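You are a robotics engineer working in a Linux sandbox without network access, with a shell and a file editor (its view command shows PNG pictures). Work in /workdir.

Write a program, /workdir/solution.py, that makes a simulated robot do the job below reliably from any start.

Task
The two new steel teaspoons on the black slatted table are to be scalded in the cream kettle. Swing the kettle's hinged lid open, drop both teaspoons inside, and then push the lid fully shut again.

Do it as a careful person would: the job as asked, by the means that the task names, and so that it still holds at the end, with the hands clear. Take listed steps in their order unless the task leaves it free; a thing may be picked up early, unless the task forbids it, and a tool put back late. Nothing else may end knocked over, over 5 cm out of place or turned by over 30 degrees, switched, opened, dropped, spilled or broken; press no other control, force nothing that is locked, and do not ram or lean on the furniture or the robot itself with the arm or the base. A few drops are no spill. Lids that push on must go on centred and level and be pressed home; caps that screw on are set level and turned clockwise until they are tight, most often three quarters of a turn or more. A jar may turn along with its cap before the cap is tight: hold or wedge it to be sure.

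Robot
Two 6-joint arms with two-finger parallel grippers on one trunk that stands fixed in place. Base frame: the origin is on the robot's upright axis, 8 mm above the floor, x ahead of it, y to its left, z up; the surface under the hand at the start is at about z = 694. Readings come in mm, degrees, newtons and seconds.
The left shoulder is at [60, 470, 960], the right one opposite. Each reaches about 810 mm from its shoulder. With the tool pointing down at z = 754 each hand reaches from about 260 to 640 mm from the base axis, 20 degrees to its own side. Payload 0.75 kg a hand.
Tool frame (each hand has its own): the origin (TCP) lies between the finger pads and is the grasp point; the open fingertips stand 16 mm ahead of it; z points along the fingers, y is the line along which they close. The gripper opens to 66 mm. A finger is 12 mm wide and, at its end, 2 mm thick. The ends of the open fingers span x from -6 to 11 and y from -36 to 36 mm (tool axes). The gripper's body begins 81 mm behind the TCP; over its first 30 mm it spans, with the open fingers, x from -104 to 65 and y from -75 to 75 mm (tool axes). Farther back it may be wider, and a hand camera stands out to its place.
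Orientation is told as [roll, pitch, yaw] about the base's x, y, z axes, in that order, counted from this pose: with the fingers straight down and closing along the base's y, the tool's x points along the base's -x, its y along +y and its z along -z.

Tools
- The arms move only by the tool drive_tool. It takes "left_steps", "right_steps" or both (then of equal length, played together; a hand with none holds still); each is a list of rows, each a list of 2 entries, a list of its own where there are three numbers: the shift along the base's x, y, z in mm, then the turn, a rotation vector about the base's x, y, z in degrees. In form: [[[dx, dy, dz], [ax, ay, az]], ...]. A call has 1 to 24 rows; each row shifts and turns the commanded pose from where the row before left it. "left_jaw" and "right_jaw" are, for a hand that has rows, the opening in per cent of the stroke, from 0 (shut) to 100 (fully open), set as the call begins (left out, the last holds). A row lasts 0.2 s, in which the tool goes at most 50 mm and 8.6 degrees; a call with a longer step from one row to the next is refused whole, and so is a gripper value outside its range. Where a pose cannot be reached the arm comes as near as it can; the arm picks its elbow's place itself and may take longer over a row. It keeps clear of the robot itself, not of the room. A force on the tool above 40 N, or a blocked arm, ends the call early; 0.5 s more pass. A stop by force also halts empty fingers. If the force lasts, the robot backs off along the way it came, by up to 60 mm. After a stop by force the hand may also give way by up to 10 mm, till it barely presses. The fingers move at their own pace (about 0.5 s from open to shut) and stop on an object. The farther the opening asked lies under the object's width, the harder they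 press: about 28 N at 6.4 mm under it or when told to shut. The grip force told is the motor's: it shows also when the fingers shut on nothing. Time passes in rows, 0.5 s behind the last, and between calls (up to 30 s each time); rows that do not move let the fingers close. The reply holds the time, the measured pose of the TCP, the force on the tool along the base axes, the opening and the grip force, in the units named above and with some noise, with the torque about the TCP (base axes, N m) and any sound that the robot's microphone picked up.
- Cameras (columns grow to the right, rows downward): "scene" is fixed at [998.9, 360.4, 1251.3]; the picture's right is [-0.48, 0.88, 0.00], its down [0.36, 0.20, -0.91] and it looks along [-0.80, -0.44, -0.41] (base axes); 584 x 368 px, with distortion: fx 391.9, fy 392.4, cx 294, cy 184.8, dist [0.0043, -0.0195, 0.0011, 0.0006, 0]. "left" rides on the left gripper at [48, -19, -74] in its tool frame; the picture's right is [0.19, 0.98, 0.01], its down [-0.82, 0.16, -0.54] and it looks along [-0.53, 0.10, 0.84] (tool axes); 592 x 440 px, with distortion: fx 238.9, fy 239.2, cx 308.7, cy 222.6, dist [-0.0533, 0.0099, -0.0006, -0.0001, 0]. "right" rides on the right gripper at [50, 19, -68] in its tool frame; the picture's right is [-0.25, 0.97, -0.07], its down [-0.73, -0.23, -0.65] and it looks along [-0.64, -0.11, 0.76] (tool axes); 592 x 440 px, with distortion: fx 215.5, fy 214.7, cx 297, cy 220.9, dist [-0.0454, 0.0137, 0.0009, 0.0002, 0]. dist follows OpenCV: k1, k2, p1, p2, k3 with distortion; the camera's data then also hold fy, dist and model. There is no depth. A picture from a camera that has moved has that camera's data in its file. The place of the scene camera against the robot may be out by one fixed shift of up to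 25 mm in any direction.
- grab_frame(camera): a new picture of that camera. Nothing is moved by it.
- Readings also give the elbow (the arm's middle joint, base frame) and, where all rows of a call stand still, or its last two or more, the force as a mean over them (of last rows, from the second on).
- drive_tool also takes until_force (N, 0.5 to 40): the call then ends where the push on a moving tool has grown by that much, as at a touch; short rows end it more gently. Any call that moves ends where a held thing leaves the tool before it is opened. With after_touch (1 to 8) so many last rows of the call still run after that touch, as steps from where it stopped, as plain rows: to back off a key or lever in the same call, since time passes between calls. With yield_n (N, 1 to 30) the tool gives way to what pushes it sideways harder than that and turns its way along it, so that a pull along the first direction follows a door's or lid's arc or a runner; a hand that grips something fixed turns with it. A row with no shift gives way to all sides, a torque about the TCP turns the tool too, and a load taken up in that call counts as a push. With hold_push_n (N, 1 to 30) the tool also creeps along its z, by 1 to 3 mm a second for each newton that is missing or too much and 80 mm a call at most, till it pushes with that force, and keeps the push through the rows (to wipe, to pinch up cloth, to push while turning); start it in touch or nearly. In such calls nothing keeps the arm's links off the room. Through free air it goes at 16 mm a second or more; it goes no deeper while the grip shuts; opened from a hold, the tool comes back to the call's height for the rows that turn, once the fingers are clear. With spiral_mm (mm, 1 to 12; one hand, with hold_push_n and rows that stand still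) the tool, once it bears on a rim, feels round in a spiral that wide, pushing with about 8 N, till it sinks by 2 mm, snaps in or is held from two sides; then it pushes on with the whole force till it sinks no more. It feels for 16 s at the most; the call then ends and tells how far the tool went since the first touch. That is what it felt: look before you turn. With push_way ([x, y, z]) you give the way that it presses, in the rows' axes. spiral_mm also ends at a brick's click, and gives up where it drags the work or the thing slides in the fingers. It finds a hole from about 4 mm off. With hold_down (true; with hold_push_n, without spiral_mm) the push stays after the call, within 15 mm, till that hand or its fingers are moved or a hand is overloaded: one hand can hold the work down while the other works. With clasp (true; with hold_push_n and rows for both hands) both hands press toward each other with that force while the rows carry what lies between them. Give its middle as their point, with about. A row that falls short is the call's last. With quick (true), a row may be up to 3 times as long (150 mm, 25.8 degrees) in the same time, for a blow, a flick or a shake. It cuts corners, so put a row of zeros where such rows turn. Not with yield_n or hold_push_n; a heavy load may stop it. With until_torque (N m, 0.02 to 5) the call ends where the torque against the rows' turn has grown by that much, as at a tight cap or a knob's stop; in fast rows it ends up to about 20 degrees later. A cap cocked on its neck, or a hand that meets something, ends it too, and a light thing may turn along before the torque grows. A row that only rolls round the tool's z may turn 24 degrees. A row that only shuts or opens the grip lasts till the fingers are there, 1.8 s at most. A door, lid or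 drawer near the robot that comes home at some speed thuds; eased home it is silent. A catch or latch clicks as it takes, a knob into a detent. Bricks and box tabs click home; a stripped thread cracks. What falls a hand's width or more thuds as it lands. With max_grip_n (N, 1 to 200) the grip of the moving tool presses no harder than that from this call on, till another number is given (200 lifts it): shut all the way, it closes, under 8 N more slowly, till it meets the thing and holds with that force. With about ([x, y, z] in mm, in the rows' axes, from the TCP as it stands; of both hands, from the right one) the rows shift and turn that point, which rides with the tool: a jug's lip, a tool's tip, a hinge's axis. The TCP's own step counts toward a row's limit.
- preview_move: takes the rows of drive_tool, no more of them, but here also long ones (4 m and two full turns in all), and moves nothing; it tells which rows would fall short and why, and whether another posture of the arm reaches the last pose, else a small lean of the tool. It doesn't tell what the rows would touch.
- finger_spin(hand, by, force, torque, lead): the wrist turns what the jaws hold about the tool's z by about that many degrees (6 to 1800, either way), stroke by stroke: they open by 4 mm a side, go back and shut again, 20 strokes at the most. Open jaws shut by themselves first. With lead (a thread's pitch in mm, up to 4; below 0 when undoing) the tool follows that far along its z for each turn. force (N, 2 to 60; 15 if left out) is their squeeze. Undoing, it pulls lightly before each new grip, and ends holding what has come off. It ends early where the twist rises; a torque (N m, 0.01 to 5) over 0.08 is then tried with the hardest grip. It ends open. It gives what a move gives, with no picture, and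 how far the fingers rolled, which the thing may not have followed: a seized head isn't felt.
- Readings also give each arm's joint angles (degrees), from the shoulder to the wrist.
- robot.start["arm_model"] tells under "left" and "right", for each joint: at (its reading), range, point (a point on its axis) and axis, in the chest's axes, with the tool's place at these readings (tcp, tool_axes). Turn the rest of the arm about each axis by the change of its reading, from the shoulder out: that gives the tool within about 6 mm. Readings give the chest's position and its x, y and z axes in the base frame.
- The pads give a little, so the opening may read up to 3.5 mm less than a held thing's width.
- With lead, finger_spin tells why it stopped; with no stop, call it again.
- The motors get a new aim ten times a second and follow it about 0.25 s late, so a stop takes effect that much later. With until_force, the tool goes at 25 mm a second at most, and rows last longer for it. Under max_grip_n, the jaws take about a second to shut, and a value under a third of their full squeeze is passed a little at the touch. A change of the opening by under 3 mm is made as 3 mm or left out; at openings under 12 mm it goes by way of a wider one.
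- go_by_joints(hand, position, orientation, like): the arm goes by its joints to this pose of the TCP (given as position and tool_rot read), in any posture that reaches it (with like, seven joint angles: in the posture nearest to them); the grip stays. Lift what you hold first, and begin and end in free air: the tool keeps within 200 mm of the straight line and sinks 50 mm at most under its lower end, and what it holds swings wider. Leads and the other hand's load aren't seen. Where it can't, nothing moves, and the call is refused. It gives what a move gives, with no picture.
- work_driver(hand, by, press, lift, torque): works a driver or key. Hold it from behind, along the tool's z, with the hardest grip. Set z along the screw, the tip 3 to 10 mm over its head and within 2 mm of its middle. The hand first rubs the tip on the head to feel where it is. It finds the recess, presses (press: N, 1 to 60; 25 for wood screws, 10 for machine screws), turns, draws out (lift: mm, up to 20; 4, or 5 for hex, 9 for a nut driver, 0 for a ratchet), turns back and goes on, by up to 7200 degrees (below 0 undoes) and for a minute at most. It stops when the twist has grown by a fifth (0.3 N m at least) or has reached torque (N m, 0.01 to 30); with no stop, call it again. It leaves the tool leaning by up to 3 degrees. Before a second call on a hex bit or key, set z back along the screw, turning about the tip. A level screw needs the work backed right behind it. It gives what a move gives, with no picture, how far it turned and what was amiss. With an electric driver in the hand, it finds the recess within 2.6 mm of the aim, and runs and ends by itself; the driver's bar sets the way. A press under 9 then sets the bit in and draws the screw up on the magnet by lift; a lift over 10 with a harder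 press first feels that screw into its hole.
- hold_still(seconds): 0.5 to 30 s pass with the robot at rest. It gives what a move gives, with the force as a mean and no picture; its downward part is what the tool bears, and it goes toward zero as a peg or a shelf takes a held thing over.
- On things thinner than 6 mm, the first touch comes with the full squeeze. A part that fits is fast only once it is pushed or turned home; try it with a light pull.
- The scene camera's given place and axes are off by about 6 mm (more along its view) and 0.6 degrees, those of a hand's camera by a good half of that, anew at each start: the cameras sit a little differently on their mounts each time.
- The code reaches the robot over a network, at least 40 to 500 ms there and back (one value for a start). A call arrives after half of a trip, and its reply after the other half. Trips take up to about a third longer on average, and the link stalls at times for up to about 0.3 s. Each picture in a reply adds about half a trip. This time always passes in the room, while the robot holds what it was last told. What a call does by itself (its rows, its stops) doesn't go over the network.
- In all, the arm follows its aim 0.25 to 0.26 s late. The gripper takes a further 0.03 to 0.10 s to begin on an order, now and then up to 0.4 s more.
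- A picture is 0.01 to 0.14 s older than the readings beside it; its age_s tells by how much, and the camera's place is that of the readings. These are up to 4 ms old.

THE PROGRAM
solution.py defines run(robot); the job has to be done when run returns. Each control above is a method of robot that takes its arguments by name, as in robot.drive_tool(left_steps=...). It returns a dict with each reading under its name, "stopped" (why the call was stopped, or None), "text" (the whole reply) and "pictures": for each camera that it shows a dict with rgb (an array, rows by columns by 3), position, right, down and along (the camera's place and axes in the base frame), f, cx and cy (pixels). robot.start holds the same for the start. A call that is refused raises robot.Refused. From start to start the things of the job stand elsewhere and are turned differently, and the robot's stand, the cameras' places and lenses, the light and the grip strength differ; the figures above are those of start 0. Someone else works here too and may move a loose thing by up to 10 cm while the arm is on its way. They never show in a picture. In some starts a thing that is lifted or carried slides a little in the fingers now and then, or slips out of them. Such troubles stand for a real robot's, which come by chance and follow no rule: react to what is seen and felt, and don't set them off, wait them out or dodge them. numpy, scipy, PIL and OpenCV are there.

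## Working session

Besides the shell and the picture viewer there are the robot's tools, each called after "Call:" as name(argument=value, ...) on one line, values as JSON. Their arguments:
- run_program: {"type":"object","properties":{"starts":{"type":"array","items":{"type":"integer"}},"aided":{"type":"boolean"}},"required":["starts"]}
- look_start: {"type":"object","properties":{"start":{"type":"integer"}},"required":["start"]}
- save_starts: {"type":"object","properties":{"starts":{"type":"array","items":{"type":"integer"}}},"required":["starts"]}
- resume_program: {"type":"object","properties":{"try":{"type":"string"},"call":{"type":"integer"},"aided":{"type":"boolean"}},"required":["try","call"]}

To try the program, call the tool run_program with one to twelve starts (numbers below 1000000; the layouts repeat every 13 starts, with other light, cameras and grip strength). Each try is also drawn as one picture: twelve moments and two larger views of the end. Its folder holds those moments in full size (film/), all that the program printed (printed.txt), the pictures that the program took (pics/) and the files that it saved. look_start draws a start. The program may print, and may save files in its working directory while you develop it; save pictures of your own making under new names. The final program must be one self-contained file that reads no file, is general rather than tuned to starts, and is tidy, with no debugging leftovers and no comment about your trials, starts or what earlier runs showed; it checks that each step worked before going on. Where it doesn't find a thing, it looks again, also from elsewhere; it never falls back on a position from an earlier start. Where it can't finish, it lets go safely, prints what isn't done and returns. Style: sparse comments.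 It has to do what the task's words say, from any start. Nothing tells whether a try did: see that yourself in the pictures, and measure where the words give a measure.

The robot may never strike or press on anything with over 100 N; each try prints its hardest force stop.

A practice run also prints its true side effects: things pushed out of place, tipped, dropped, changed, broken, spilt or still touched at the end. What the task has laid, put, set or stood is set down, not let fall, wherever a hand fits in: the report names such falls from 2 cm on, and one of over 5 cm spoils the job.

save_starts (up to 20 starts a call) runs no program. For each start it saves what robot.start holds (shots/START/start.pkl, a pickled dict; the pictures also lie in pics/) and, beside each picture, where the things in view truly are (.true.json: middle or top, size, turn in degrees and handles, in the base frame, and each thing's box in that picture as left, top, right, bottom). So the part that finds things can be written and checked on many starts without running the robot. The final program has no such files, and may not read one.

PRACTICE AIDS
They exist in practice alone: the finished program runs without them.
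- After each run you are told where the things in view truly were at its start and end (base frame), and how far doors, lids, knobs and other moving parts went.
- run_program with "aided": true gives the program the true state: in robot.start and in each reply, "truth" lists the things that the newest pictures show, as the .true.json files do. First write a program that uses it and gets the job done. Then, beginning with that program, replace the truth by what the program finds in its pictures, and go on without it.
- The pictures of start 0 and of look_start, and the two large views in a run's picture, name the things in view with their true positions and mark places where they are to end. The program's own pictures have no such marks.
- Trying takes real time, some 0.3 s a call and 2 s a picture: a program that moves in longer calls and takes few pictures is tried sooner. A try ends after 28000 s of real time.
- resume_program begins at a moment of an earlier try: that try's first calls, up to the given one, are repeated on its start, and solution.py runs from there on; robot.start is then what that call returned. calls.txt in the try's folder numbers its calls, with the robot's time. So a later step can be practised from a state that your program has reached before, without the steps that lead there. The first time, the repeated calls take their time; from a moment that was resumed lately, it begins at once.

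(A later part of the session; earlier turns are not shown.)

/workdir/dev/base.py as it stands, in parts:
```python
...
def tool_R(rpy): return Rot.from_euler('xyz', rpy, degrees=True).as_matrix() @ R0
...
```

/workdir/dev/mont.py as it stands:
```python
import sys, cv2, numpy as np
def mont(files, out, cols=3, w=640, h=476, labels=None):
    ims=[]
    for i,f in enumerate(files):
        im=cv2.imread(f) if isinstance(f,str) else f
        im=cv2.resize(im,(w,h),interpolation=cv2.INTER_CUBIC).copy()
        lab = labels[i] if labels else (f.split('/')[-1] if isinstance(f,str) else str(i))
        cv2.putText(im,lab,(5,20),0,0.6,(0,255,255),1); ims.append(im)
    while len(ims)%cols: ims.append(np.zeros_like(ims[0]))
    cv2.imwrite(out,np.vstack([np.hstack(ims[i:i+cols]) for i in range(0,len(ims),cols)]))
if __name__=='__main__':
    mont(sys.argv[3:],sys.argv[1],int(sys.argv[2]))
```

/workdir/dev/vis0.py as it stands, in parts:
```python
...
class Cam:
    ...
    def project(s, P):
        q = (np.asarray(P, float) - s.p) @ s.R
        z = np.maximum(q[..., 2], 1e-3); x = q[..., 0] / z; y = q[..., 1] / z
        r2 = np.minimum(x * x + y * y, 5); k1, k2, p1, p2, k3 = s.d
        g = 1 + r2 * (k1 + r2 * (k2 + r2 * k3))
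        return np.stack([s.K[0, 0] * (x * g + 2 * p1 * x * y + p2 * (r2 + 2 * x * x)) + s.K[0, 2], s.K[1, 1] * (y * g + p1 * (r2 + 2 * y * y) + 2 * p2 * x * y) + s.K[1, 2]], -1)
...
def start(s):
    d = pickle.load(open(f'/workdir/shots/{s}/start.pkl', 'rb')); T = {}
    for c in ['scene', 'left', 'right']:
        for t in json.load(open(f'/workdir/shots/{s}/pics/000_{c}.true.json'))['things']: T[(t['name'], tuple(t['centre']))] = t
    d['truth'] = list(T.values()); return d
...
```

View /workdir/dev/m1.png

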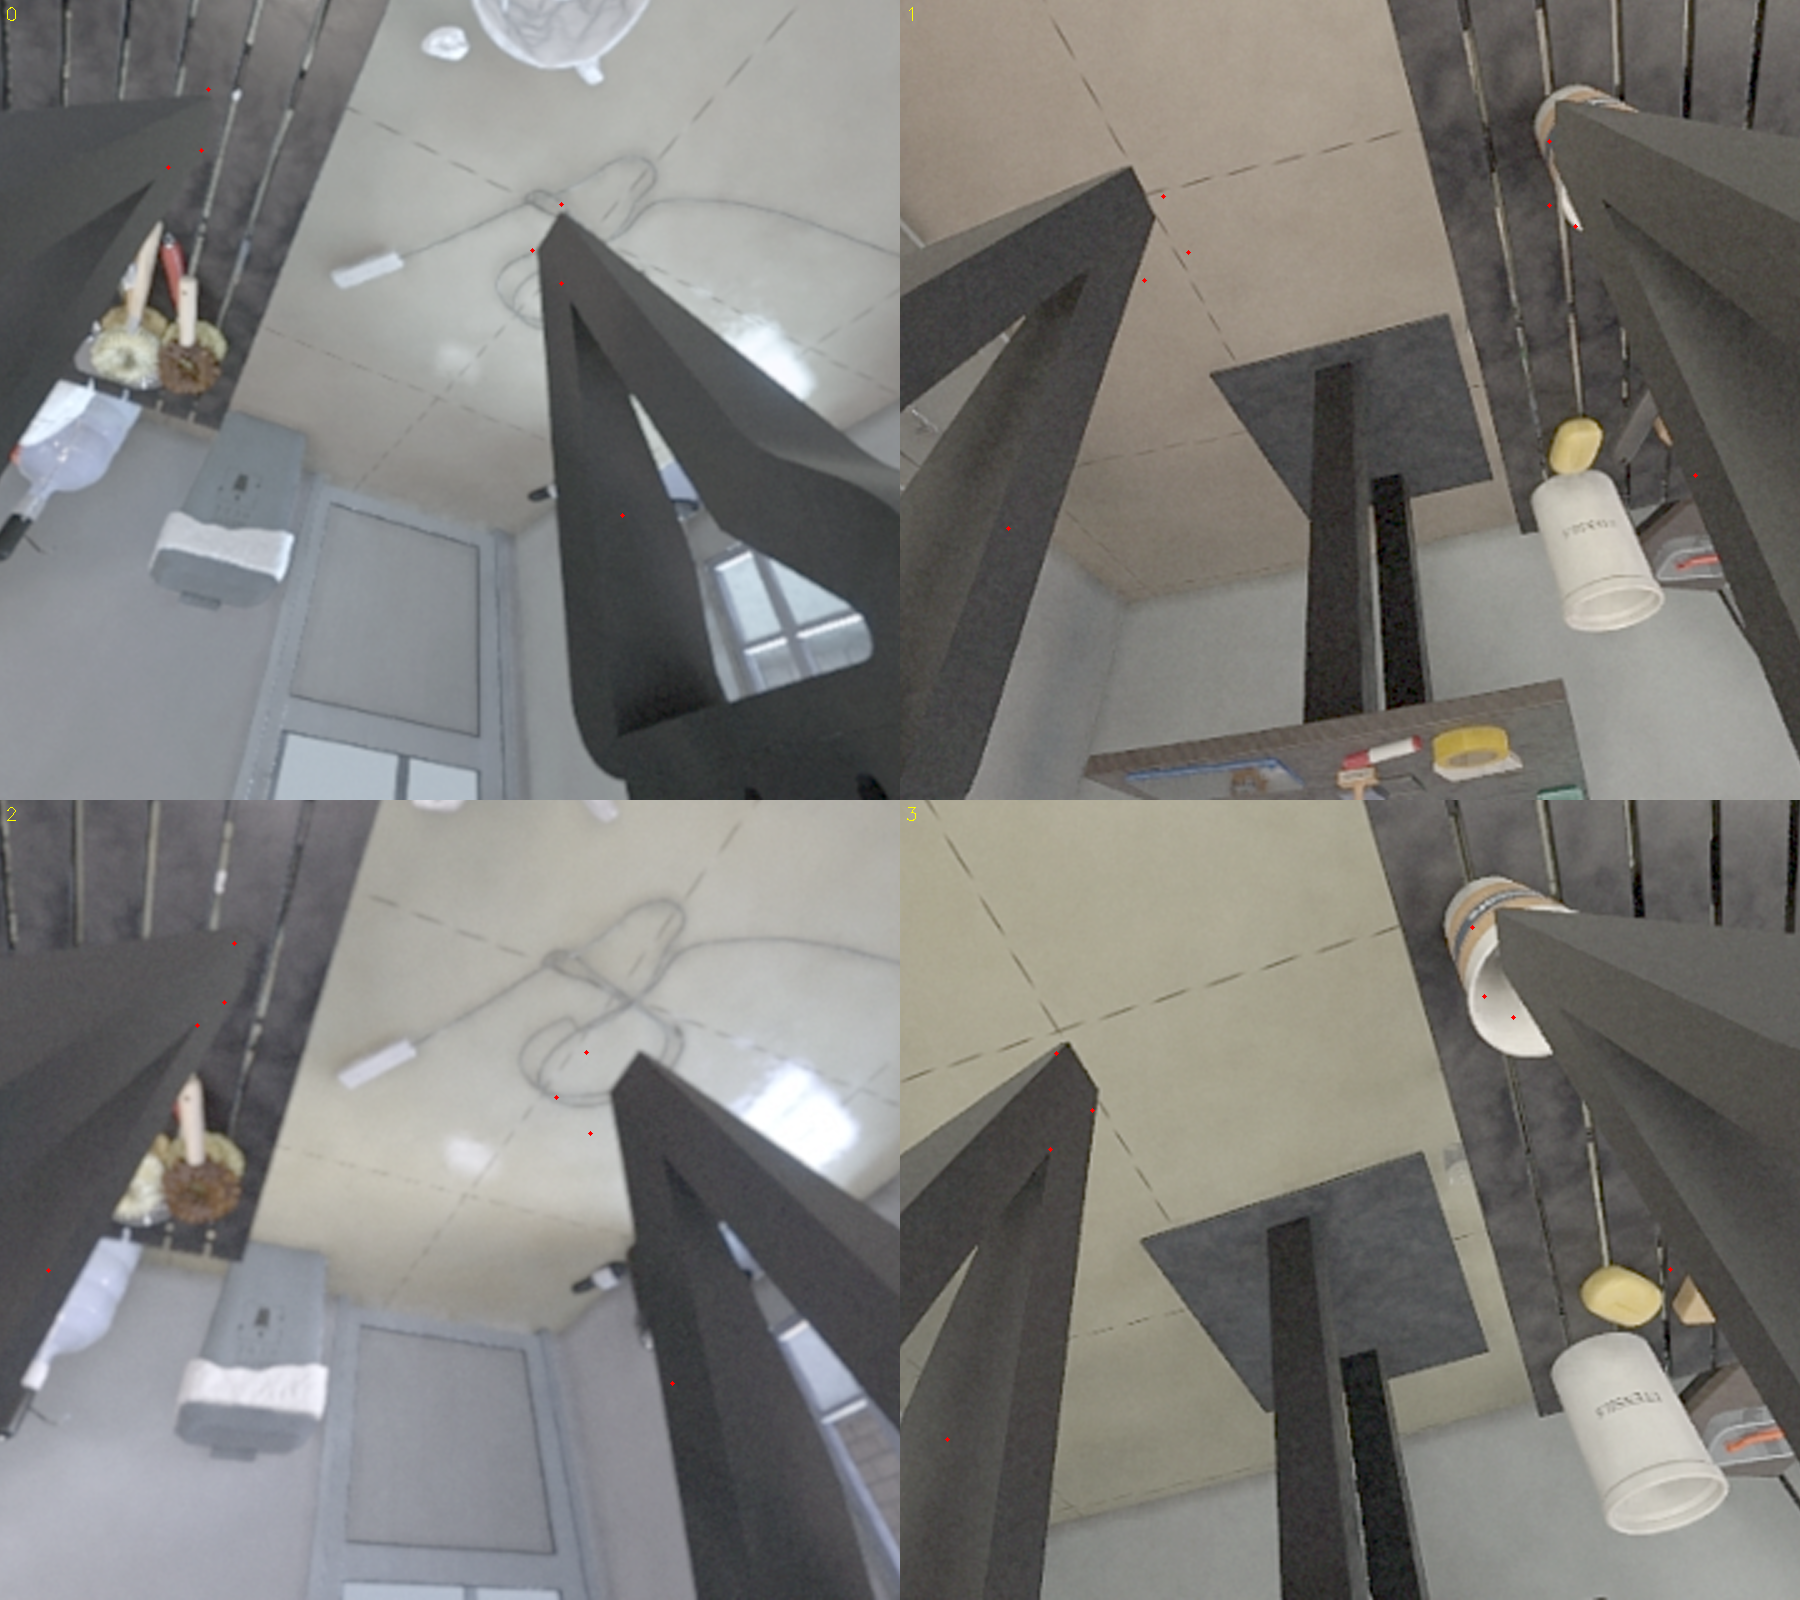

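Call:
save_starts(starts=[20,21,22,23,24,25,26,27,28,29,30,31,32,33,34,35,36,37,38,39])

```text
shots/20: start.pkl, pics/000_scene.true.json, pics/000_right.true.json, pics/000_left.true.json
shots/21: start.pkl, pics/000_scene.true.json, pics/000_right.true.json, pics/000_left.true.json
shots/22: start.pkl, pics/000_scene.true.json, pics/000_right.true.json, pics/000_left.true.json
shots/23: start.pkl, pics/000_scene.true.json, pics/000_right.true.json, pics/000_left.true.json
shots/24: start.pkl, pics/000_scene.true.json, pics/000_right.true.json, pics/000_left.true.json
shots/25: start.pkl, pics/000_scene.true.json, pics/000_right.true.json, pics/000_left.true.json
shots/26: start.pkl, pics/000_scene.true.json, pics/000_right.true.json, pics/000_left.true.json
shots/27: start.pkl, pics/000_scene.true.json, pics/000_right.true.json, pics/000_left.true.json
shots/28: start.pkl, pics/000_scene.true.json, pics/000_right.true.json, pics/000_left.true.json
shots/29: start.pkl, pics/000_scene.true.json, pics/000_right.true.json, pics/000_left.true.json
shots/30: start.pkl, pics/000_scene.true.json, pics/000_right.true.json, pics/000_left.true.json
shots/31: start.pkl, pics/000_scene.true.json, pics/000_right.true.json, pics/000_left.true.json
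shots/32: start.pkl, pics/000_scene.true.json, pics/000_right.true.json, pics/000_left.true.json
shots/33: start.pkl, pics/000_scene.true.json, pics/000_right.true.json, pics/000_left.true.json
shots/34: start.pkl, pics/000_scene.true.json, pics/000_right.true.json, pics/000_left.true.json
shots/35: start.pkl, pics/000_scene.true.json, pics/000_right.true.json, pics/000_left.true.json
shots/36: start.pkl, pics/000_scene.true.json, pics/000_right.true.json, pics/000_left.true.json
shots/37: start.pkl, pics/000_scene.true.json, pics/000_right.true.json, pics/000_left.true.json
shots/38: start.pkl, pics/000_scene.true.json, pics/000_right.true.json, pics/000_left.true.json
shots/39: start.pkl, pics/000_scene.true.json, pics/000_right.true.json, pics/000_left.true.json
```

```bash
cd /workdir/dev; cat > v1.py <<'E'
from vis0 import *
from scipy.optimize import least_squares, minimize
np.set_printoptions(suppress=True,linewidth=200,precision=2)
def edge_field(rgb):
    L = np.log(rgb.astype(np.float32).mean(2) + 15)
    L = cv2.GaussianBlur(L, (0, 0), 0.8)
    gx, gy = cv2.Scharr(L, -1, 1, 0) / 32, cv2.Scharr(L, -1, 0, 1) / 32
    e = gx * gx + gy * gy
    norm = cv2.dilate(e, cv2.getStructuringElement(cv2.MORPH_ELLIPSE, (5, 5))) + 4 * np.median(e) + 2e-5
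    return np.dstack([gx * gx - gy * gy, 2 * gx * gy]) / norm[..., None]
def sample(img, uv):
    return cv2.remap(img, uv.astype(np.float32), None, cv2.INTER_LINEAR)
def support(field, a, b):
    t = b - a
    f = sample(field, (a + b) / 2)
    return -(f[..., 0] * (t[..., 0] ** 2 - t[..., 1] ** 2) + 2 * f[..., 1] * t[..., 0] * t[..., 1]) / ((t ** 2).sum(-1) + 1e-9)
def grid(*axes):
    return np.stack(np.meshgrid(*axes, indexing='ij'), -1).reshape(-1, len(axes))
def climb(score, x, step, rounds=4):
    moves = grid(*[[0, -1, 1]] * len(x)) * step
    for _ in range(40):
        s = score(x + moves); i = s.argmax(); x = x + moves[i]
        if i == 0:
            moves = moves / 2; rounds -= 1
            if not rounds: break
    return x, s[i]
def toolcam(pic, p, R):
    c = Cam(pic); c.p = (c.p - p) @ R; c.R = R.T @ c.R; c.field = edge_field(c.rgb); return c
E
cat > t4.py <<'E'
from v1 import *
from mont import mont
cams=[]
for s in range(40):
    d=start(s)
    for h in ('left','right'): cams.append(toolcam(d['pictures'][h],np.array(d[h+'_position']),tool_R(d[h+'_tool_rot'])))
def model(m,w=66):
    xa,za,xb,zb,ya,yb,x1,y1,x2,y2=m
    A=np.array([xa,ya,za]);B=np.array([xb,yb,zb]); P=[];Q=[]
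    for a,b,n in ((A,np.array([x1,y1,-10]),20),(A,B,10),(B,np.array([x2,y2,-30]),30)):
        L=np.linspace(a,b,n+3)[1:-1]+[0,w/2,0]
        for sy in (1,-1): P.append(L[:-1]*[1,sy,1]);Q.append(L[1:]*[1,sy,1])
    return np.vstack(P),np.vstack(Q)
# rectified mean picture on the inner face of the far finger
acc=0
for i,c in enumerate(cams):
    X,Z=np.meshgrid(np.arange(-30,30,.1),np.arange(-50,30,.1),indexing='ij')
    acc=acc+sample(np.log(c.rgb.mean(2).astype(np.float32)+10),c.project(np.stack([X,X*0+(33 if i%2==0 else -33),Z],-1)))
im=cv2.normalize(acc,None,0,255,cv2.NORM_MINMAX).astype(np.uint8); im=cv2.cvtColor(im,8)
im[::100]=im[:,::100]=(0,0,255); cv2.imwrite('m2.png',im)
m=np.array([6,16,-6,16,0.5,0,10,11,-13,0.])
def fitc(c,m,x=None):
    P,Q=model(m)
    def sc(X,f): return support(f,c.project(P+X[:,None]),c.project(Q+X[:,None])).mean(1)
    if x is None:
        X=grid(np.arange(-10,10.1,1),np.arange(-10,10.1,1),np.arange(-12,12.1,2))@c.R.T
        f=cv2.GaussianBlur(c.field,(0,0),2); x=X[sc(X,f).argmax()]
    return climb(lambda X:sc(X,c.f1),x,0.5)
for it,bl in enumerate((3,2,1,1,0.5,0.5)):
    for c in cams:
        c.f1=cv2.GaussianBlur(c.field,(0,0),bl); c.x,c.s=fitc(c,m,None if it<4 else c.x)
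    mu=np.median([c.x for c in cams],0)
    def tot(m):
        P,Q=model(m); return -np.mean([support(c.f1,c.project(P+c.x)[None],c.project(Q+c.x)[None]).mean() for c in cams])
    r=minimize(tot,m,method='Nelder-Mead',options=dict(maxfev=600,initial_simplex=np.vstack([m,m+np.eye(10)*bl*.5]))); m=r.x
    print(m,r.fun,mu,np.mean([c.x for c in cams],0),np.std([c.x@c.R for c in cams],0))
print(np.sort([c.s for c in cams]))
ims=[]
for c in sorted(cams,key=lambda c:c.s)[:6]:
    im=(255*(c.rgb/255.)**.5).astype(np.uint8)[:,:,::-1].copy()
    for u in c.project(model(m)[0]+c.x): cv2.circle(im,(int(u[0]*16),int(u[1]*16)),12,(0,0,255),-1,cv2.LINE_AA,4)
    ims.append(im[100:400,100:500])
mont(ims,'m1.png')
E
time python3 t4.py
```

```text
[  4.97  17.82  -4.52  15.04   0.97  -0.26  11.18   7.96 -13.54   0.09] -0.14270968707112874 [2.28 0.99 1.04] [1.3  1.46 0.06] [4.33 4.7  7.44]
[  5.02  17.15  -3.8   14.37   0.81  -0.63  12.09   6.08 -14.58   0.65] -0.1857855910992563 [2.6  0.92 0.36] [ 1.79  1.44 -0.22] [3.72 4.35 6.72]
[  5.04  16.39  -2.96  13.08   0.56  -1.25  12.15   6.74 -16.48   1.77] -0.27173188749877764 [3.06 0.53 0.16] [ 2.26  1.17 -0.03] [3.64 4.19 6.02]
[  5.98  14.45  -2.6   12.21  -0.53  -1.6   11.56   8.68 -17.43   2.36] -0.29069291123767527 [3.32 0.45 0.06] [ 2.99  0.7  -0.49] [3.46 3.88 5.89]
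[  6.2   14.13  -2.66  12.19  -0.71  -1.6   11.48   8.81 -17.46   2.39] -0.3833946456912772 [3.42 0.45 0.21] [ 3.05  0.7  -0.47] [3.46 3.92 5.79]
[  6.22  14.11  -2.66  12.21  -0.73  -1.59  11.47   8.85 -17.47   2.4 ] -0.3840795852432028 [ 3.4   0.49 -0.1 ] [ 3.06  0.7  -0.47] [3.46 3.93 5.77]
[0.2  0.22 0.23 0.24 0.26 0.26 0.26 0.27 0.27 0.28 0.28 0.28 0.29 0.29 0.3  0.3  0.3  0.3  0.31 0.31 0.31 0.31 0.32 0.32 0.33 0.33 0.34 0.34 0.34 0.35 0.35 0.35 0.35 0.35 0.35 0.35 0.36 0.36 0.36
 0.36 0.37 0.37 0.38 0.38 0.39 0.39 0.39 0.4  0.4  0.4  0.4  0.41 0.41 0.41 0.42 0.44 0.44 0.45 0.45 0.45 0.45 0.45 0.46 0.46 0.47 0.47 0.48 0.49 0.51 0.51 0.51 0.52 0.53 0.54 0.55 0.57 0.57 0.58
 0.58 0.6 ]
real	0m51.069s
user	0m45.979s
sys	0m4.770s
```

View /workdir/dev/m1.png

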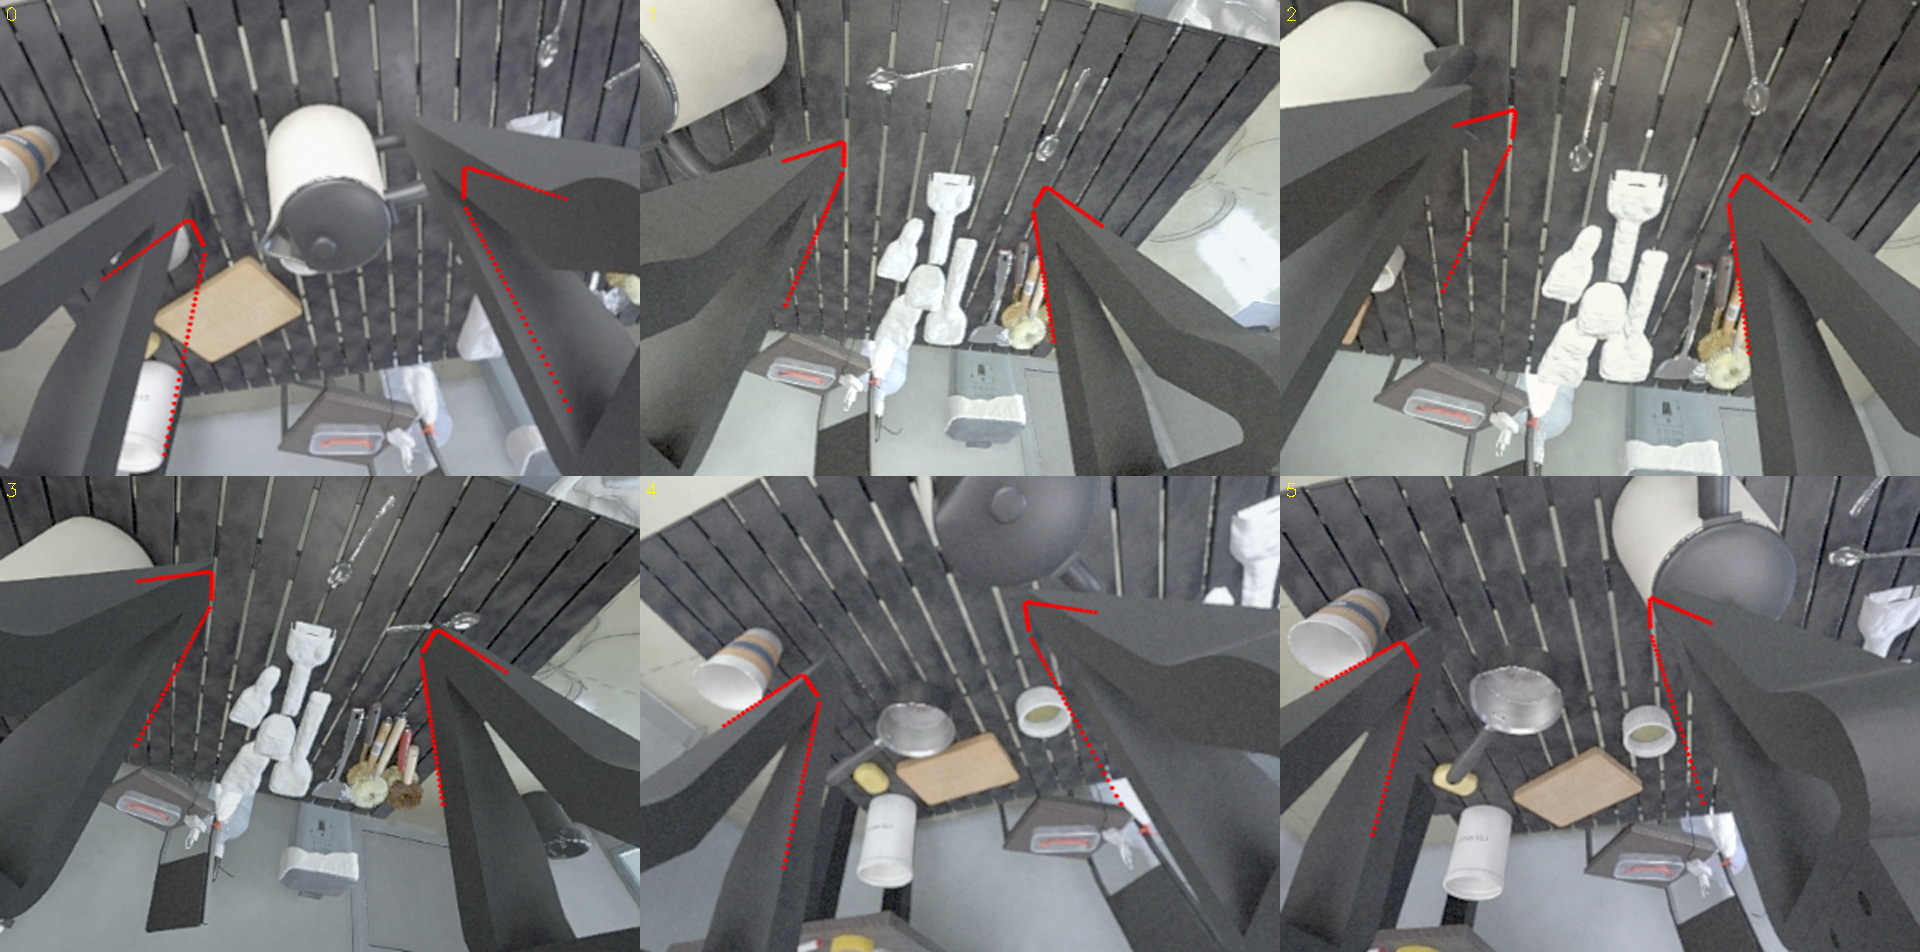

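```bash
mkdir -p /workdir/src; cd /workdir/src; cat > a_geom.py <<'E'
"""Open the kettle's lid, drop both teaspoons inside and push the lid shut.

Lengths are mm, angles degrees. Things are placed by x and y of the base frame
and by their height above the table top.
"""
import cv2
import numpy as np
from scipy.optimize import least_squares
from scipy.spatial.transform import Rotation

UP = np.array([0.0, 0.0, 1.0])
STILL = [[0.0, 0.0, 0.0], [0.0, 0.0, 0.0]]


class Trouble(Exception):
    pass


# Geometry

def unit(v):
    v = np.asarray(v, float)
    return v / np.linalg.norm(v, axis=-1, keepdims=True)


def turn(vector):
    return Rotation.from_rotvec(vector, degrees=True).as_matrix()


def turn_of(matrix):
    return Rotation.from_matrix(matrix).as_rotvec(degrees=True)


def heading(angle):
    a = np.radians(angle)
    return np.stack([np.cos(a), np.sin(a), 0 * a], -1)


def bearing(v):
    return np.degrees(np.arctan2(v[..., 1], v[..., 0]))


def wrap(angle):
    return (angle + 180) % 360 - 180


def pointing(yaw, lean=0.0, side=0.0):
    """Tool axes with the camera facing yaw and the fingers leaning that way from straight down."""
    return turn(yaw * UP) @ turn([side, 0, 0]) @ turn([0, 180 - lean, 0])


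def grid(*axes):
    return np.stack(np.meshgrid(*axes, indexing="ij"), -1).reshape(-1, len(axes)).astype(float)


def span(half, step):
    n = int(round(half / step))
    return np.arange(-n, n + 1) * float(step)


E
cat > ../dev/arm0.py <<'E'
class Arm:
    LIMITS = np.array([[-120, 120], [-60, 66], [25, 160], [-120, 120], [12, 121], [-168, 168]])

    def __init__(self, rig, name):
        self.rig, self.name = rig, name
        model = rig.robot.start["arm_model"][name] if "arm_model" in rig.robot.start else MODEL[name]
        points = np.array(model["point"])
        self.shoulder = points[1] + rig.reply["chest position"]
        self.upper = np.linalg.norm(points[3] - points[1])
        self.fore = np.linalg.norm(points[5] - points[3])
        self.hand = np.linalg.norm(model["tcp"] - points[5])
        self.crank = 11.23
        self.side = np.sign(self.shoulder[1])

    def read(self, key):
        return np.array(self.rig.reply[f"{self.name}_{key}"], float)

    @property
    def p(self):
        return self.read("position")

    @property
    def R(self):
        return Rotation.from_euler("xyz", self.read("tool_rot"), degrees=True).as_matrix() @ pointing(0)

    def joints(self, p, R):
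        w = p - self.hand * R[:, 2] - self.shoulder
        d = np.linalg.norm(w)
        bend = np.arccos(np.clip((d * d - self.upper ** 2 - self.fore ** 2) / (2 * self.upper * self.fore), -1, 1))
        lift = np.arccos(w[2] / d) - np.arctan2(self.fore * np.sin(bend), self.upper + self.fore * np.cos(bend))
        q = [bearing(w), np.degrees(lift) - self.crank, np.degrees(bend) + self.crank]
        W = (turn(q[0] * UP) @ turn([0, q[1] + q[2], 0])).T @ R
        return np.r_[q, np.degrees([np.arctan2(W[1, 2], W[0, 2]), np.arccos(W[2, 2]), np.arctan2(W[2, 1], -W[2, 0])])]

    def pose(self, q):
        base = turn(q[0] * UP)
        fore = base @ turn([0, q[1] + q[2], 0])
        R = fore @ Rotation.from_euler("ZYZ", q[3:], degrees=True).as_matrix()
        upper = base @ turn([0, q[1] + self.crank, 0])
        return self.shoulder + self.upper * upper[:, 2] + self.fore * fore[:, 2] + self.hand * R[:, 2], R

    def ok(self,p,R):
        q=self.joints(p,R); return np.all(q>self.LIMITS[:,0]) and np.all(q<self.LIMITS[:,1]) and q[2]>40

    def follow(self, poses, **options):
        poses = [(self.p, self.R)] + poses
        rows = [[(b[0] - a[0]).tolist(), turn_of(b[1] @ a[1].T).tolist()] for a, b in zip(poses, poses[1:])] + [STILL]
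        for i in range(0, len(rows), 24):
            self.rig.reply = self.rig.robot.drive_tool(**{f"{self.name}_steps": rows[i:i + 24]}, **options)

    def swing(self, p, R):
        a, b = self.joints(self.p, self.R), self.joints(p, R)
        dense = [self.pose(q) for q in np.linspace(a, b, 21)]
        n = 20 * max(max(np.linalg.norm(v[0] - u[0]) / 40, np.linalg.norm(turn_of(v[1] @ u[1].T)) / 8) for u, v in zip(dense, dense[1:]))
        self.follow([self.pose(q) for q in np.linspace(a, b, int(n) + 2)[1:]])
    def line(self,p,R):
        w=turn_of(R@self.R.T); n=int(max(np.linalg.norm(p-self.p)/35,np.linalg.norm(w)/8))+1
        self.follow([(self.p+(p-self.p)*k/n,turn(w*k/n)@self.R) for k in range(1,n+1)])
    def jaw(self,v):
        self.rig.reply = self.rig.robot.drive_tool(**{f"{self.name}_steps": [STILL]*2, f"{self.name}_jaw":v})
class Rig:
    def __init__(self,robot): self.robot=robot; self.reply=robot.start
E
cat > ../dev/rec.py <<'E'


_run = run
class _Rec:
    def __init__(s, r):
        s._r = r; s.start = r.start; s.Refused = r.Refused; s.log = [('start', {}, r.start)]
    def __getattr__(s, n):
        f = getattr(s._r, n)
        def g(**kw):
            o = f(**kw); s.log.append((n, kw, o))
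            if o.get('stopped'): print('   [%d] STOP' % (len(s.log) - 1), o['stopped'][:150])
            for k, v in o.items():
                if any(w in k for w in ('sound', 'short', 'heard', 'micro')): print('   [%d]' % (len(s.log) - 1), k, v)
            return o
        return g
def run(robot):
    import pickle
    global _R
    _R = _Rec(robot)
    try: _run(_R)
    finally: pickle.dump(_R.log, open('log.pkl', 'wb'))
E
cd ..; cat src/a_geom.py dev/arm0.py > solution.py; cat >> solution.py <<'E'
def run(robot):
    rig=Rig(robot); L,Rr=Arm(rig,'left'),Arm(rig,'right')
    T=robot.start['truth']; K=[t for t in T if t['name']=='kettle'][0]; z=K['foot_top_z'][0]
    c=np.array([t for t in T if t['name']=='kettle lid'][0]['centre'])
    def park(a): a.swing(np.array([330,540*a.side,1120.]),pointing(75*a.side,20))
    def best(a,p,yaw,lo=0):
        for lean in range(lo,56,5):
            R=pointing(yaw,lean)
            if a.ok(p,R): return R
    for a in (L,Rr):
        park(a)
        for j in (25,60,100):
            a.jaw(j); robot.grab_frame(camera=a.name)
    robot.grab_frame(camera='scene')
    a=Rr; yaw=bearing(c-a.shoulder)
    for back,up in ((60,170),(20,110),(0,65)):
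        p=c-back*heading(yaw)+up*UP; R=best(a,p,yaw)
        if R is not None: a.swing(p,R); robot.grab_frame(camera=a.name)
    a.line(a.p+[-40,-40,80],a.R); park(a)
    a=L
    a.swing(np.array([380,230,z+330]),pointing(-15)); robot.grab_frame(camera=a.name)
    a.swing(np.array([400,270,z+280]),pointing(-90,15)); robot.grab_frame(camera=a.name)
    for t in T:
        if t['name']!='teaspoon': continue
        g=np.array(t['handles'][0]); g[2]=z
        for a in (L,Rr):
            if np.linalg.norm((g-c)[:2])<200 or np.linalg.norm((g-K['handles'][0])[:2])<140: continue
            out=np.cross(unit((g-a.shoulder)*[1,1,0]),UP)
            cand=[turn(out*l)@pointing(t['yaw']+f) for l in (0,10,20) for f in (0,180)]
            cand=[R for R in cand if a.ok(g+60*UP,R) and a.ok(g+290*UP,R)]
            if not cand: continue
            if a is Rr: park(L)
            R=cand[0]; a.swing(g+290*UP,R)
            for up in (130,60):
                a.line(g+up*UP,R); robot.grab_frame(camera=a.name)
            a.line(g+290*UP,R)
            if a is Rr: park(a)
            break
E
cat dev/rec.py >> solution.py
```

```text
(no output)
```

Call:
run_program(starts=[1,2,3,4,5,6,7,8,9,10,11,12], aided=true)

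```text
start 1: the program ran to its end; ended at 52 s after 39 calls; force stops 0; side effects: none; picture: runs/005_start1/film.png
truly, at the start (base frame, mm): kettle lid middle [367.0, -168.0, 904.0], turned to -0.0 degrees (shut 0.0, open 82.0); teaspoon middle [359.0, 71.0, 712.0], turned -68.0 degrees; kettle middle [391.0, -154.0, 803.0], turned 32.0 degrees; teaspoon middle [365.0, 280.0, 712.0], turned -1.0 degrees; kettle switch middle [462.0, -223.0, 727.0], turned to -0.0 degrees (shut 0.0, open 14.0)
truly, at the end (base frame, mm): kettle lid middle [367.0, -168.0, 904.0], turned to -0.0 degrees (shut 0.0, open 82.0); teaspoon middle [359.0, 71.0, 712.0], turned -68.0 degrees; kettle middle [391.0, -154.0, 803.0], turned 32.0 degrees; teaspoon middle [365.0, 280.0, 712.0], turned -1.0 degrees; sauce ladle sleeve middle [613.0, 173.0, 712.0]; paper cup middle [494.0, -580.0, 761.0], turned -51.0 degrees
truly, parts that move: kettle lid turns from 0 (shut) to 82 (open) degrees: -0 at the start, -0 to -0 on the way, -0 at the end; kettle switch turns from 0 (shut) to 14 (open) degrees: -0 at the start, -0 to -0 on the way, -0 at the end

start 2: the program ran to its end; ended at 65 s after 41 calls; force stops 0; side effects: none; picture: runs/005_start2/film.png
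truly, at the start (base frame, mm): kettle lid middle [501.0, -285.0, 902.0], turned to -0.0 degrees (shut 0.0, open 82.0); teaspoon middle [417.0, -25.0, 710.0], turned 49.0 degrees; kettle middle [509.0, -258.0, 801.0], turned 75.0 degrees; teaspoon middle [413.0, 162.0, 710.0], turned -50.0 degrees
truly, at the end (base frame, mm): kettle lid middle [501.0, -285.0, 902.0], turned to -0.0 degrees (shut 0.0, open 82.0); teaspoon middle [417.0, -25.0, 710.0], turned 49.0 degrees; kettle middle [509.0, -258.0, 801.0], turned 75.0 degrees; teaspoon middle [413.0, 162.0, 710.0], turned -50.0 degrees; sauce ladle middle [650.0, 10.0, 709.0], turned 178.0 degrees; sauce ladle sleeve middle [653.0, 10.0, 710.0]; paper cup middle [408.0, -734.0, 759.0], turned -71.0 degrees
truly, parts that move: kettle lid turns from 0 (shut) to 82 (open) degrees: -0 at the start, -0 to -0 on the way, -0 at the end; kettle switch turns from 0 (shut) to 14 (open) degrees: -0 at the start, -0 to -0 on the way, -0 at the end

start 3: the program ran to its end; ended at 59 s after 39 calls; force stops 0; side effects: none; picture: runs/005_start3/film.png
truly, at the start (base frame, mm): kettle lid middle [485.0, -35.0, 904.0], turned to -0.0 degrees (shut 0.0, open 82.0); teaspoon middle [382.0, 187.0, 712.0], turned -56.0 degrees; kettle middle [478.0, -62.0, 803.0], turned -104.0 degrees; teaspoon middle [306.0, 234.0, 712.0], turned -86.0 degrees; paper cup middle [571.0, -572.0, 761.0], turned -92.0 degrees; kettle switch middle [378.0, -62.0, 727.0], turned to -0.0 degrees (shut 0.0, open 14.0)
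truly, at the end (base frame, mm): kettle lid middle [485.0, -35.0, 904.0], turned to -0.0 degrees (shut 0.0, open 82.0); teaspoon middle [392.0, 97.0, 712.0], turned -60.0 degrees; kettle middle [478.0, -62.0, 803.0], turned -104.0 degrees; teaspoon middle [306.0, 234.0, 712.0], turned -86.0 degrees; kettle switch middle [378.0, -62.0, 727.0], turned to -0.0 degrees (shut 0.0, open 14.0); sauce ladle middle [651.0, 203.0, 711.0], turned -170.0 degrees; sauce ladle sleeve middle [654.0, 204.0, 712.0]
truly, parts that move: kettle lid turns from 0 (shut) to 82 (open) degrees: -0 at the start, -0 to -0 on the way, -0 at the end; kettle switch turns from 0 (shut) to 14 (open) degrees: -0 at the start, -0 to -0 on the way, -0 at the end

start 4: the program ran to its end; ended at 52 s after 39 calls; force stops 0; side effects: none; picture: runs/005_start4/film.png
truly, at the start (base frame, mm): kettle lid middle [496.0, -257.0, 895.0], turned to -0.0 degrees (shut 0.0, open 82.0); teaspoon middle [365.0, 91.0, 704.0], turned -18.0 degrees; kettle middle [493.0, -229.0, 794.0], turned 97.0 degrees; teaspoon middle [452.0, 241.0, 704.0], turned 119.0 degrees; kettle switch middle [586.0, -193.0, 719.0], turned to -0.0 degrees (shut 0.0, open 14.0)
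truly, at the end (base frame, mm): kettle lid middle [496.0, -257.0, 895.0], turned to -0.0 degrees (shut 0.0, open 82.0); teaspoon middle [365.0, 91.0, 704.0], turned -18.0 degrees; kettle middle [493.0, -229.0, 794.0], turned 97.0 degrees; teaspoon middle [452.0, 241.0, 704.0], turned 119.0 degrees; sauce ladle sleeve middle [620.0, 65.0, 703.0]; paper cup middle [391.0, -663.0, 753.0], turned -108.0 degrees; flat brush sleeve middle [696.0, -3.0, 704.0]
truly, parts that move: kettle lid turns from 0 (shut) to 82 (open) degrees: -0 at the start, -0 to -0 on the way, -0 at the end; kettle switch turns from 0 (shut) to 14 (open) degrees: -0 at the start, -0 to -0 on the way, -0 at the end

start 5: the program ran to its end; ended at 50 s after 39 calls; force stops 0; side effects: none; picture: runs/005_start5/film.png
truly, at the start (base frame, mm): kettle lid middle [488.0, -12.0, 904.0], turned to -0.0 degrees (shut 0.0, open 82.0); teaspoon middle [318.0, 114.0, 712.0], turned -79.0 degrees; kettle middle [488.0, -40.0, 803.0], turned -90.0 degrees; teaspoon middle [382.0, 246.0, 712.0], turned -74.0 degrees; paper cup middle [488.0, -570.0, 761.0], turned -87.0 degrees; kettle switch middle [391.0, -64.0, 727.0], turned to -0.0 degrees (shut 0.0, open 14.0)
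truly, at the end (base frame, mm): kettle lid middle [488.0, -12.0, 904.0], turned to -0.0 degrees (shut 0.0, open 82.0); teaspoon middle [318.0, 114.0, 712.0], turned -79.0 degrees; kettle middle [488.0, -40.0, 803.0], turned -90.0 degrees; teaspoon middle [382.0, 246.0, 712.0], turned -74.0 degrees; sauce ladle middle [598.0, 193.0, 711.0], turned -172.0 degrees; sauce ladle sleeve middle [601.0, 193.0, 712.0]; kettle switch middle [391.0, -64.0, 727.0], turned to -0.0 degrees (shut 0.0, open 14.0); paper cup middle [488.0, -570.0, 761.0], turned -87.0 degrees; flat brush sleeve middle [684.0, 134.0, 713.0]
truly, parts that move: kettle lid turns from 0 (shut) to 82 (open) degrees: -0 at the start, -0 to -0 on the way, -0 at the end; kettle switch turns from 0 (shut) to 14 (open) degrees: -0 at the start, -0 to -0 on the way, -0 at the end

start 6: the program ran to its end; ended at 41 s after 33 calls; force stops 0; side effects: none; picture: runs/005_start6/film.png
truly, at the start (base frame, mm): kettle lid middle [437.0, -203.0, 910.0], turned to -0.0 degrees (shut 0.0, open 82.0); teaspoon middle [435.0, -49.0, 718.0], turned -26.0 degrees; kettle middle [465.0, -210.0, 809.0], turned -13.0 degrees; teaspoon middle [437.0, 118.0, 718.0], turned -42.0 degrees; kettle switch middle [465.0, -310.0, 733.0], turned to -0.0 degrees (shut 0.0, open 14.0)
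truly, at the end (base frame, mm): kettle lid middle [506.0, -198.0, 910.0], turned to -0.0 degrees (shut 0.0, open 82.0); teaspoon middle [435.0, -49.0, 718.0], turned -26.0 degrees; kettle middle [533.0, -205.0, 809.0], turned -13.0 degrees; teaspoon middle [437.0, 118.0, 718.0], turned -42.0 degrees; sauce ladle middle [693.0, 39.0, 717.0], turned 180.0 degrees; sauce ladle sleeve middle [696.0, 39.0, 718.0]; paper cup middle [446.0, -738.0, 767.0], turned -118.0 degrees
truly, parts that move: kettle lid turns from 0 (shut) to 82 (open) degrees: -0 at the start, -0 to -0 on the way, -0 at the end; kettle switch turns from 0 (shut) to 14 (open) degrees: -0 at the start, -0 to -0 on the way, 0 at the end

start 7: the program ran to its end; ended at 47 s after 33 calls; force stops 0; side effects: none; picture: runs/005_start7/film.png
truly, at the start (base frame, mm): kettle lid middle [401.0, -64.0, 897.0], turned to -0.0 degrees (shut 0.0, open 82.0); teaspoon middle [297.0, 100.0, 705.0], turned -11.0 degrees; kettle middle [375.0, -54.0, 796.0], turned 160.0 degrees; teaspoon middle [419.0, 200.0, 705.0], turned -106.0 degrees; kettle switch middle [385.0, 45.0, 720.0], turned to -0.0 degrees (shut 0.0, open 14.0)
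truly, at the end (base frame, mm): kettle lid middle [401.0, -64.0, 897.0], turned to -0.0 degrees (shut 0.0, open 82.0); teaspoon middle [297.0, 100.0, 705.0], turned -11.0 degrees; kettle middle [375.0, -54.0, 796.0], turned 160.0 degrees; teaspoon middle [419.0, 200.0, 705.0], turned -106.0 degrees; kettle switch middle [385.0, 45.0, 720.0], turned to -0.0 degrees (shut 0.0, open 14.0); sauce ladle sleeve middle [607.0, 121.0, 705.0]; paper cup middle [379.0, -671.0, 755.0], turned -67.0 degrees; flat brush sleeve middle [684.0, 53.0, 706.0]; laundry brush sleeve middle [781.0, 109.0, 714.0]
truly, parts that move: kettle lid turns from 0 (shut) to 82 (open) degrees: -0 at the start, -0 to -0 on the way, -0 at the end; kettle switch turns from 0 (shut) to 14 (open) degrees: -0 at the start, -0 to -0 on the way, -0 at the end

start 8: the program ran to its end; ended at 51 s after 39 calls; force stops 0; side effects: none; picture: runs/005_start8/film.png
truly, at the start (base frame, mm): kettle lid middle [544.0, -94.0, 905.0], turned to -0.0 degrees (shut 0.0, open 82.0); teaspoon middle [391.0, 62.0, 714.0], turned -35.0 degrees; kettle middle [530.0, -118.0, 804.0], turned -118.0 degrees; teaspoon middle [431.0, 274.0, 714.0], turned 73.0 degrees; paper cup middle [490.0, -551.0, 763.0], turned -88.0 degrees; kettle switch middle [434.0, -94.0, 728.0], turned to -0.0 degrees (shut 0.0, open 14.0)
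truly, at the end (base frame, mm): kettle lid middle [544.0, -94.0, 905.0], turned to -0.0 degrees (shut 0.0, open 82.0); teaspoon middle [391.0, 62.0, 714.0], turned -35.0 degrees; kettle middle [530.0, -118.0, 804.0], turned -118.0 degrees; teaspoon middle [431.0, 274.0, 714.0], turned 73.0 degrees; sauce ladle sleeve middle [608.0, 205.0, 713.0]; flat brush sleeve middle [695.0, 149.0, 714.0]; paper cup middle [490.0, -551.0, 763.0], turned -88.0 degrees; laundry brush middle [784.0, 221.0, 742.0], turned 12.0 degrees; kettle switch middle [434.0, -94.0, 728.0], turned to -0.0 degrees (shut 0.0, open 14.0); laundry brush sleeve middle [782.0, 221.0, 723.0]; skimmer middle [777.0, 432.0, 718.0], turned 22.0 degrees
truly, parts that move: kettle lid turns from 0 (shut) to 82 (open) degrees: -0 at the start, -0 to -0 on the way, -0 at the end; kettle switch turns from 0 (shut) to 14 (open) degrees: -0 at the start, -0 to -0 on the way, -0 at the end

start 9: the program ran to its end; ended at 53 s after 33 calls; force stops 0; side effects: none; picture: runs/005_start9/film.png
truly, at the start (base frame, mm): kettle lid middle [354.0, -170.0, 902.0], turned to -0.0 degrees (shut 0.0, open 82.0); teaspoon middle [399.0, 3.0, 711.0], turned 18.0 degrees; kettle middle [380.0, -179.0, 802.0], turned -18.0 degrees; teaspoon middle [376.0, 108.0, 711.0], turned -37.0 degrees; kettle switch middle [374.0, -278.0, 726.0], turned to -0.0 degrees (shut 0.0, open 14.0)
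truly, at the end (base frame, mm): kettle lid middle [354.0, -170.0, 902.0], turned to -0.0 degrees (shut 0.0, open 82.0); teaspoon middle [399.0, 3.0, 711.0], turned 18.0 degrees; kettle middle [380.0, -179.0, 802.0], turned -18.0 degrees; teaspoon middle [398.0, 178.0, 711.0], turned -30.0 degrees; sauce ladle middle [653.0, 44.0, 710.0], turned 179.0 degrees; sauce ladle sleeve middle [655.0, 44.0, 711.0]; paper cup middle [408.0, -679.0, 760.0], turned -45.0 degrees
truly, parts that move: kettle lid turns from 0 (shut) to 82 (open) degrees: -0 at the start, -0 to -0 on the way, -0 at the end; kettle switch turns from 0 (shut) to 14 (open) degrees: -0 at the start, -0 to -0 on the way, -0 at the end

start 10: the program ran to its end; ended at 64 s after 41 calls; force stops 0; side effects: none; picture: runs/005_start10/film.png
truly, at the start (base frame, mm): kettle lid middle [450.0, -201.0, 891.0], turned to -0.0 degrees (shut 0.0, open 82.0); teaspoon middle [370.0, 98.0, 699.0], turned 104.0 degrees; kettle middle [454.0, -174.0, 790.0], turned 82.0 degrees; teaspoon middle [421.0, 276.0, 699.0], turned -101.0 degrees; kettle switch middle [553.0, -163.0, 714.0], turned to -0.0 degrees (shut 0.0, open 14.0)
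truly, at the end (base frame, mm): kettle lid middle [450.0, -201.0, 891.0], turned to -0.0 degrees (shut 0.0, open 82.0); teaspoon middle [370.0, 98.0, 699.0], turned 104.0 degrees; kettle middle [454.0, -174.0, 790.0], turned 82.0 degrees; teaspoon middle [421.0, 276.0, 699.0], turned -101.0 degrees; sauce ladle sleeve middle [701.0, 104.0, 699.0]; paper cup middle [471.0, -645.0, 748.0], turned -94.0 degrees
truly, parts that move: kettle lid turns from 0 (shut) to 82 (open) degrees: -0 at the start, -0 to -0 on the way, -0 at the end; kettle switch turns from 0 (shut) to 14 (open) degrees: -0 at the start, -0 to -0 on the way, -0 at the end

start 11: the program ran to its end; ended at 44 s after 33 calls; force stops 0; side effects: none; picture: runs/005_start11/film.png
truly, at the start (base frame, mm): kettle lid middle [418.0, -245.0, 908.0], turned to -0.0 degrees (shut 0.0, open 82.0); teaspoon middle [388.0, 4.0, 716.0], turned 156.0 degrees; kettle middle [390.0, -247.0, 807.0], turned -176.0 degrees; teaspoon middle [508.0, 23.0, 716.0], turned -98.0 degrees; kettle switch middle [360.0, -152.0, 731.0], turned to -0.0 degrees (shut 0.0, open 14.0)
truly, at the end (base frame, mm): kettle lid middle [475.0, -247.0, 908.0], turned to -0.0 degrees (shut 0.0, open 82.0); teaspoon middle [388.0, 4.0, 716.0], turned 156.0 degrees; kettle middle [447.0, -249.0, 807.0], turned -176.0 degrees; teaspoon middle [508.0, 23.0, 716.0], turned -98.0 degrees; kettle switch middle [417.0, -154.0, 731.0], turned to 0.0 degrees (shut 0.0, open 14.0); sauce ladle sleeve middle [683.0, 70.0, 716.0]; paper cup middle [465.0, -685.0, 765.0], turned -73.0 degrees; flat brush sleeve middle [762.0, 4.0, 716.0]
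truly, parts that move: kettle lid turns from 0 (shut) to 82 (open) degrees: -0 at the start, -0 to -0 on the way, -0 at the end; kettle switch turns from 0 (shut) to 14 (open) degrees: -0 at the start, -0 to -0 on the way, 0 at the end

start 12: the program ran to its end; ended at 56 s after 39 calls; force stops 0; side effects: none; picture: runs/005_start12/film.png
truly, at the start (base frame, mm): kettle lid middle [409.0, -189.0, 903.0], turned to -0.0 degrees (shut 0.0, open 82.0); teaspoon middle [392.0, 54.0, 712.0], turned -32.0 degrees; kettle middle [409.0, -217.0, 802.0], turned -89.0 degrees; teaspoon middle [353.0, 176.0, 712.0], turned 26.0 degrees; kettle switch middle [313.0, -242.0, 726.0], turned to -0.0 degrees (shut 0.0, open 14.0); paper cup middle [375.0, -591.0, 761.0], turned -105.0 degrees; burnt milk pan middle [605.0, -540.0, 754.0], turned -43.0 degrees
truly, at the end (base frame, mm): kettle lid middle [409.0, -189.0, 903.0], turned to -0.0 degrees (shut 0.0, open 82.0); teaspoon middle [392.0, 54.0, 712.0], turned -32.0 degrees; kettle middle [409.0, -217.0, 802.0], turned -89.0 degrees; teaspoon middle [353.0, 176.0, 712.0], turned 26.0 degrees; sauce ladle middle [632.0, 104.0, 711.0], turned 180.0 degrees; paper cup middle [375.0, -591.0, 761.0], turned -105.0 degrees; sauce ladle sleeve middle [635.0, 104.0, 711.0]
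truly, parts that move: kettle lid turns from 0 (shut) to 82 (open) degrees: -0 at the start, -0 to -0 on the way, -0 at the end; kettle switch turns from 0 (shut) to 14 (open) degrees: -0 at the start, -0 to -0 on the way, -0 at the end
```

```bash
cd /workdir/dev; cat > t5.py <<'E'
from v1 import *
from mont import mont
def frames(run):
    log=pickle.load(open(f'/workdir/runs/{run}/log.pkl','rb')); last=None; out=[]
    for i,(n,kw,o) in enumerate(log):
        if 'left_position' in o: last=o
        if n=='grab_frame':
            h=kw['camera']; out.append(dict(i=i,cam=h,pic=o['pictures'][h],st=last,truth=o.get('truth')))
    return out
if __name__=='__main__':
    ims=[];lab=[]
    for s in (1,4,8,9):
        F=frames(f'005_start{s}')
        for k in (2,5,7,9):
            ims.append((255*(F[k]['pic']['rgb']/255.)**.7).astype(np.uint8)[:,:,::-1]); lab.append(f'{s} {k}')
    mont(ims,'m1.png',4,480,356,lab)
E
python3 t5.py; cat ../runs/005_start*/printed.txt | head
```

```text
(no output)
```

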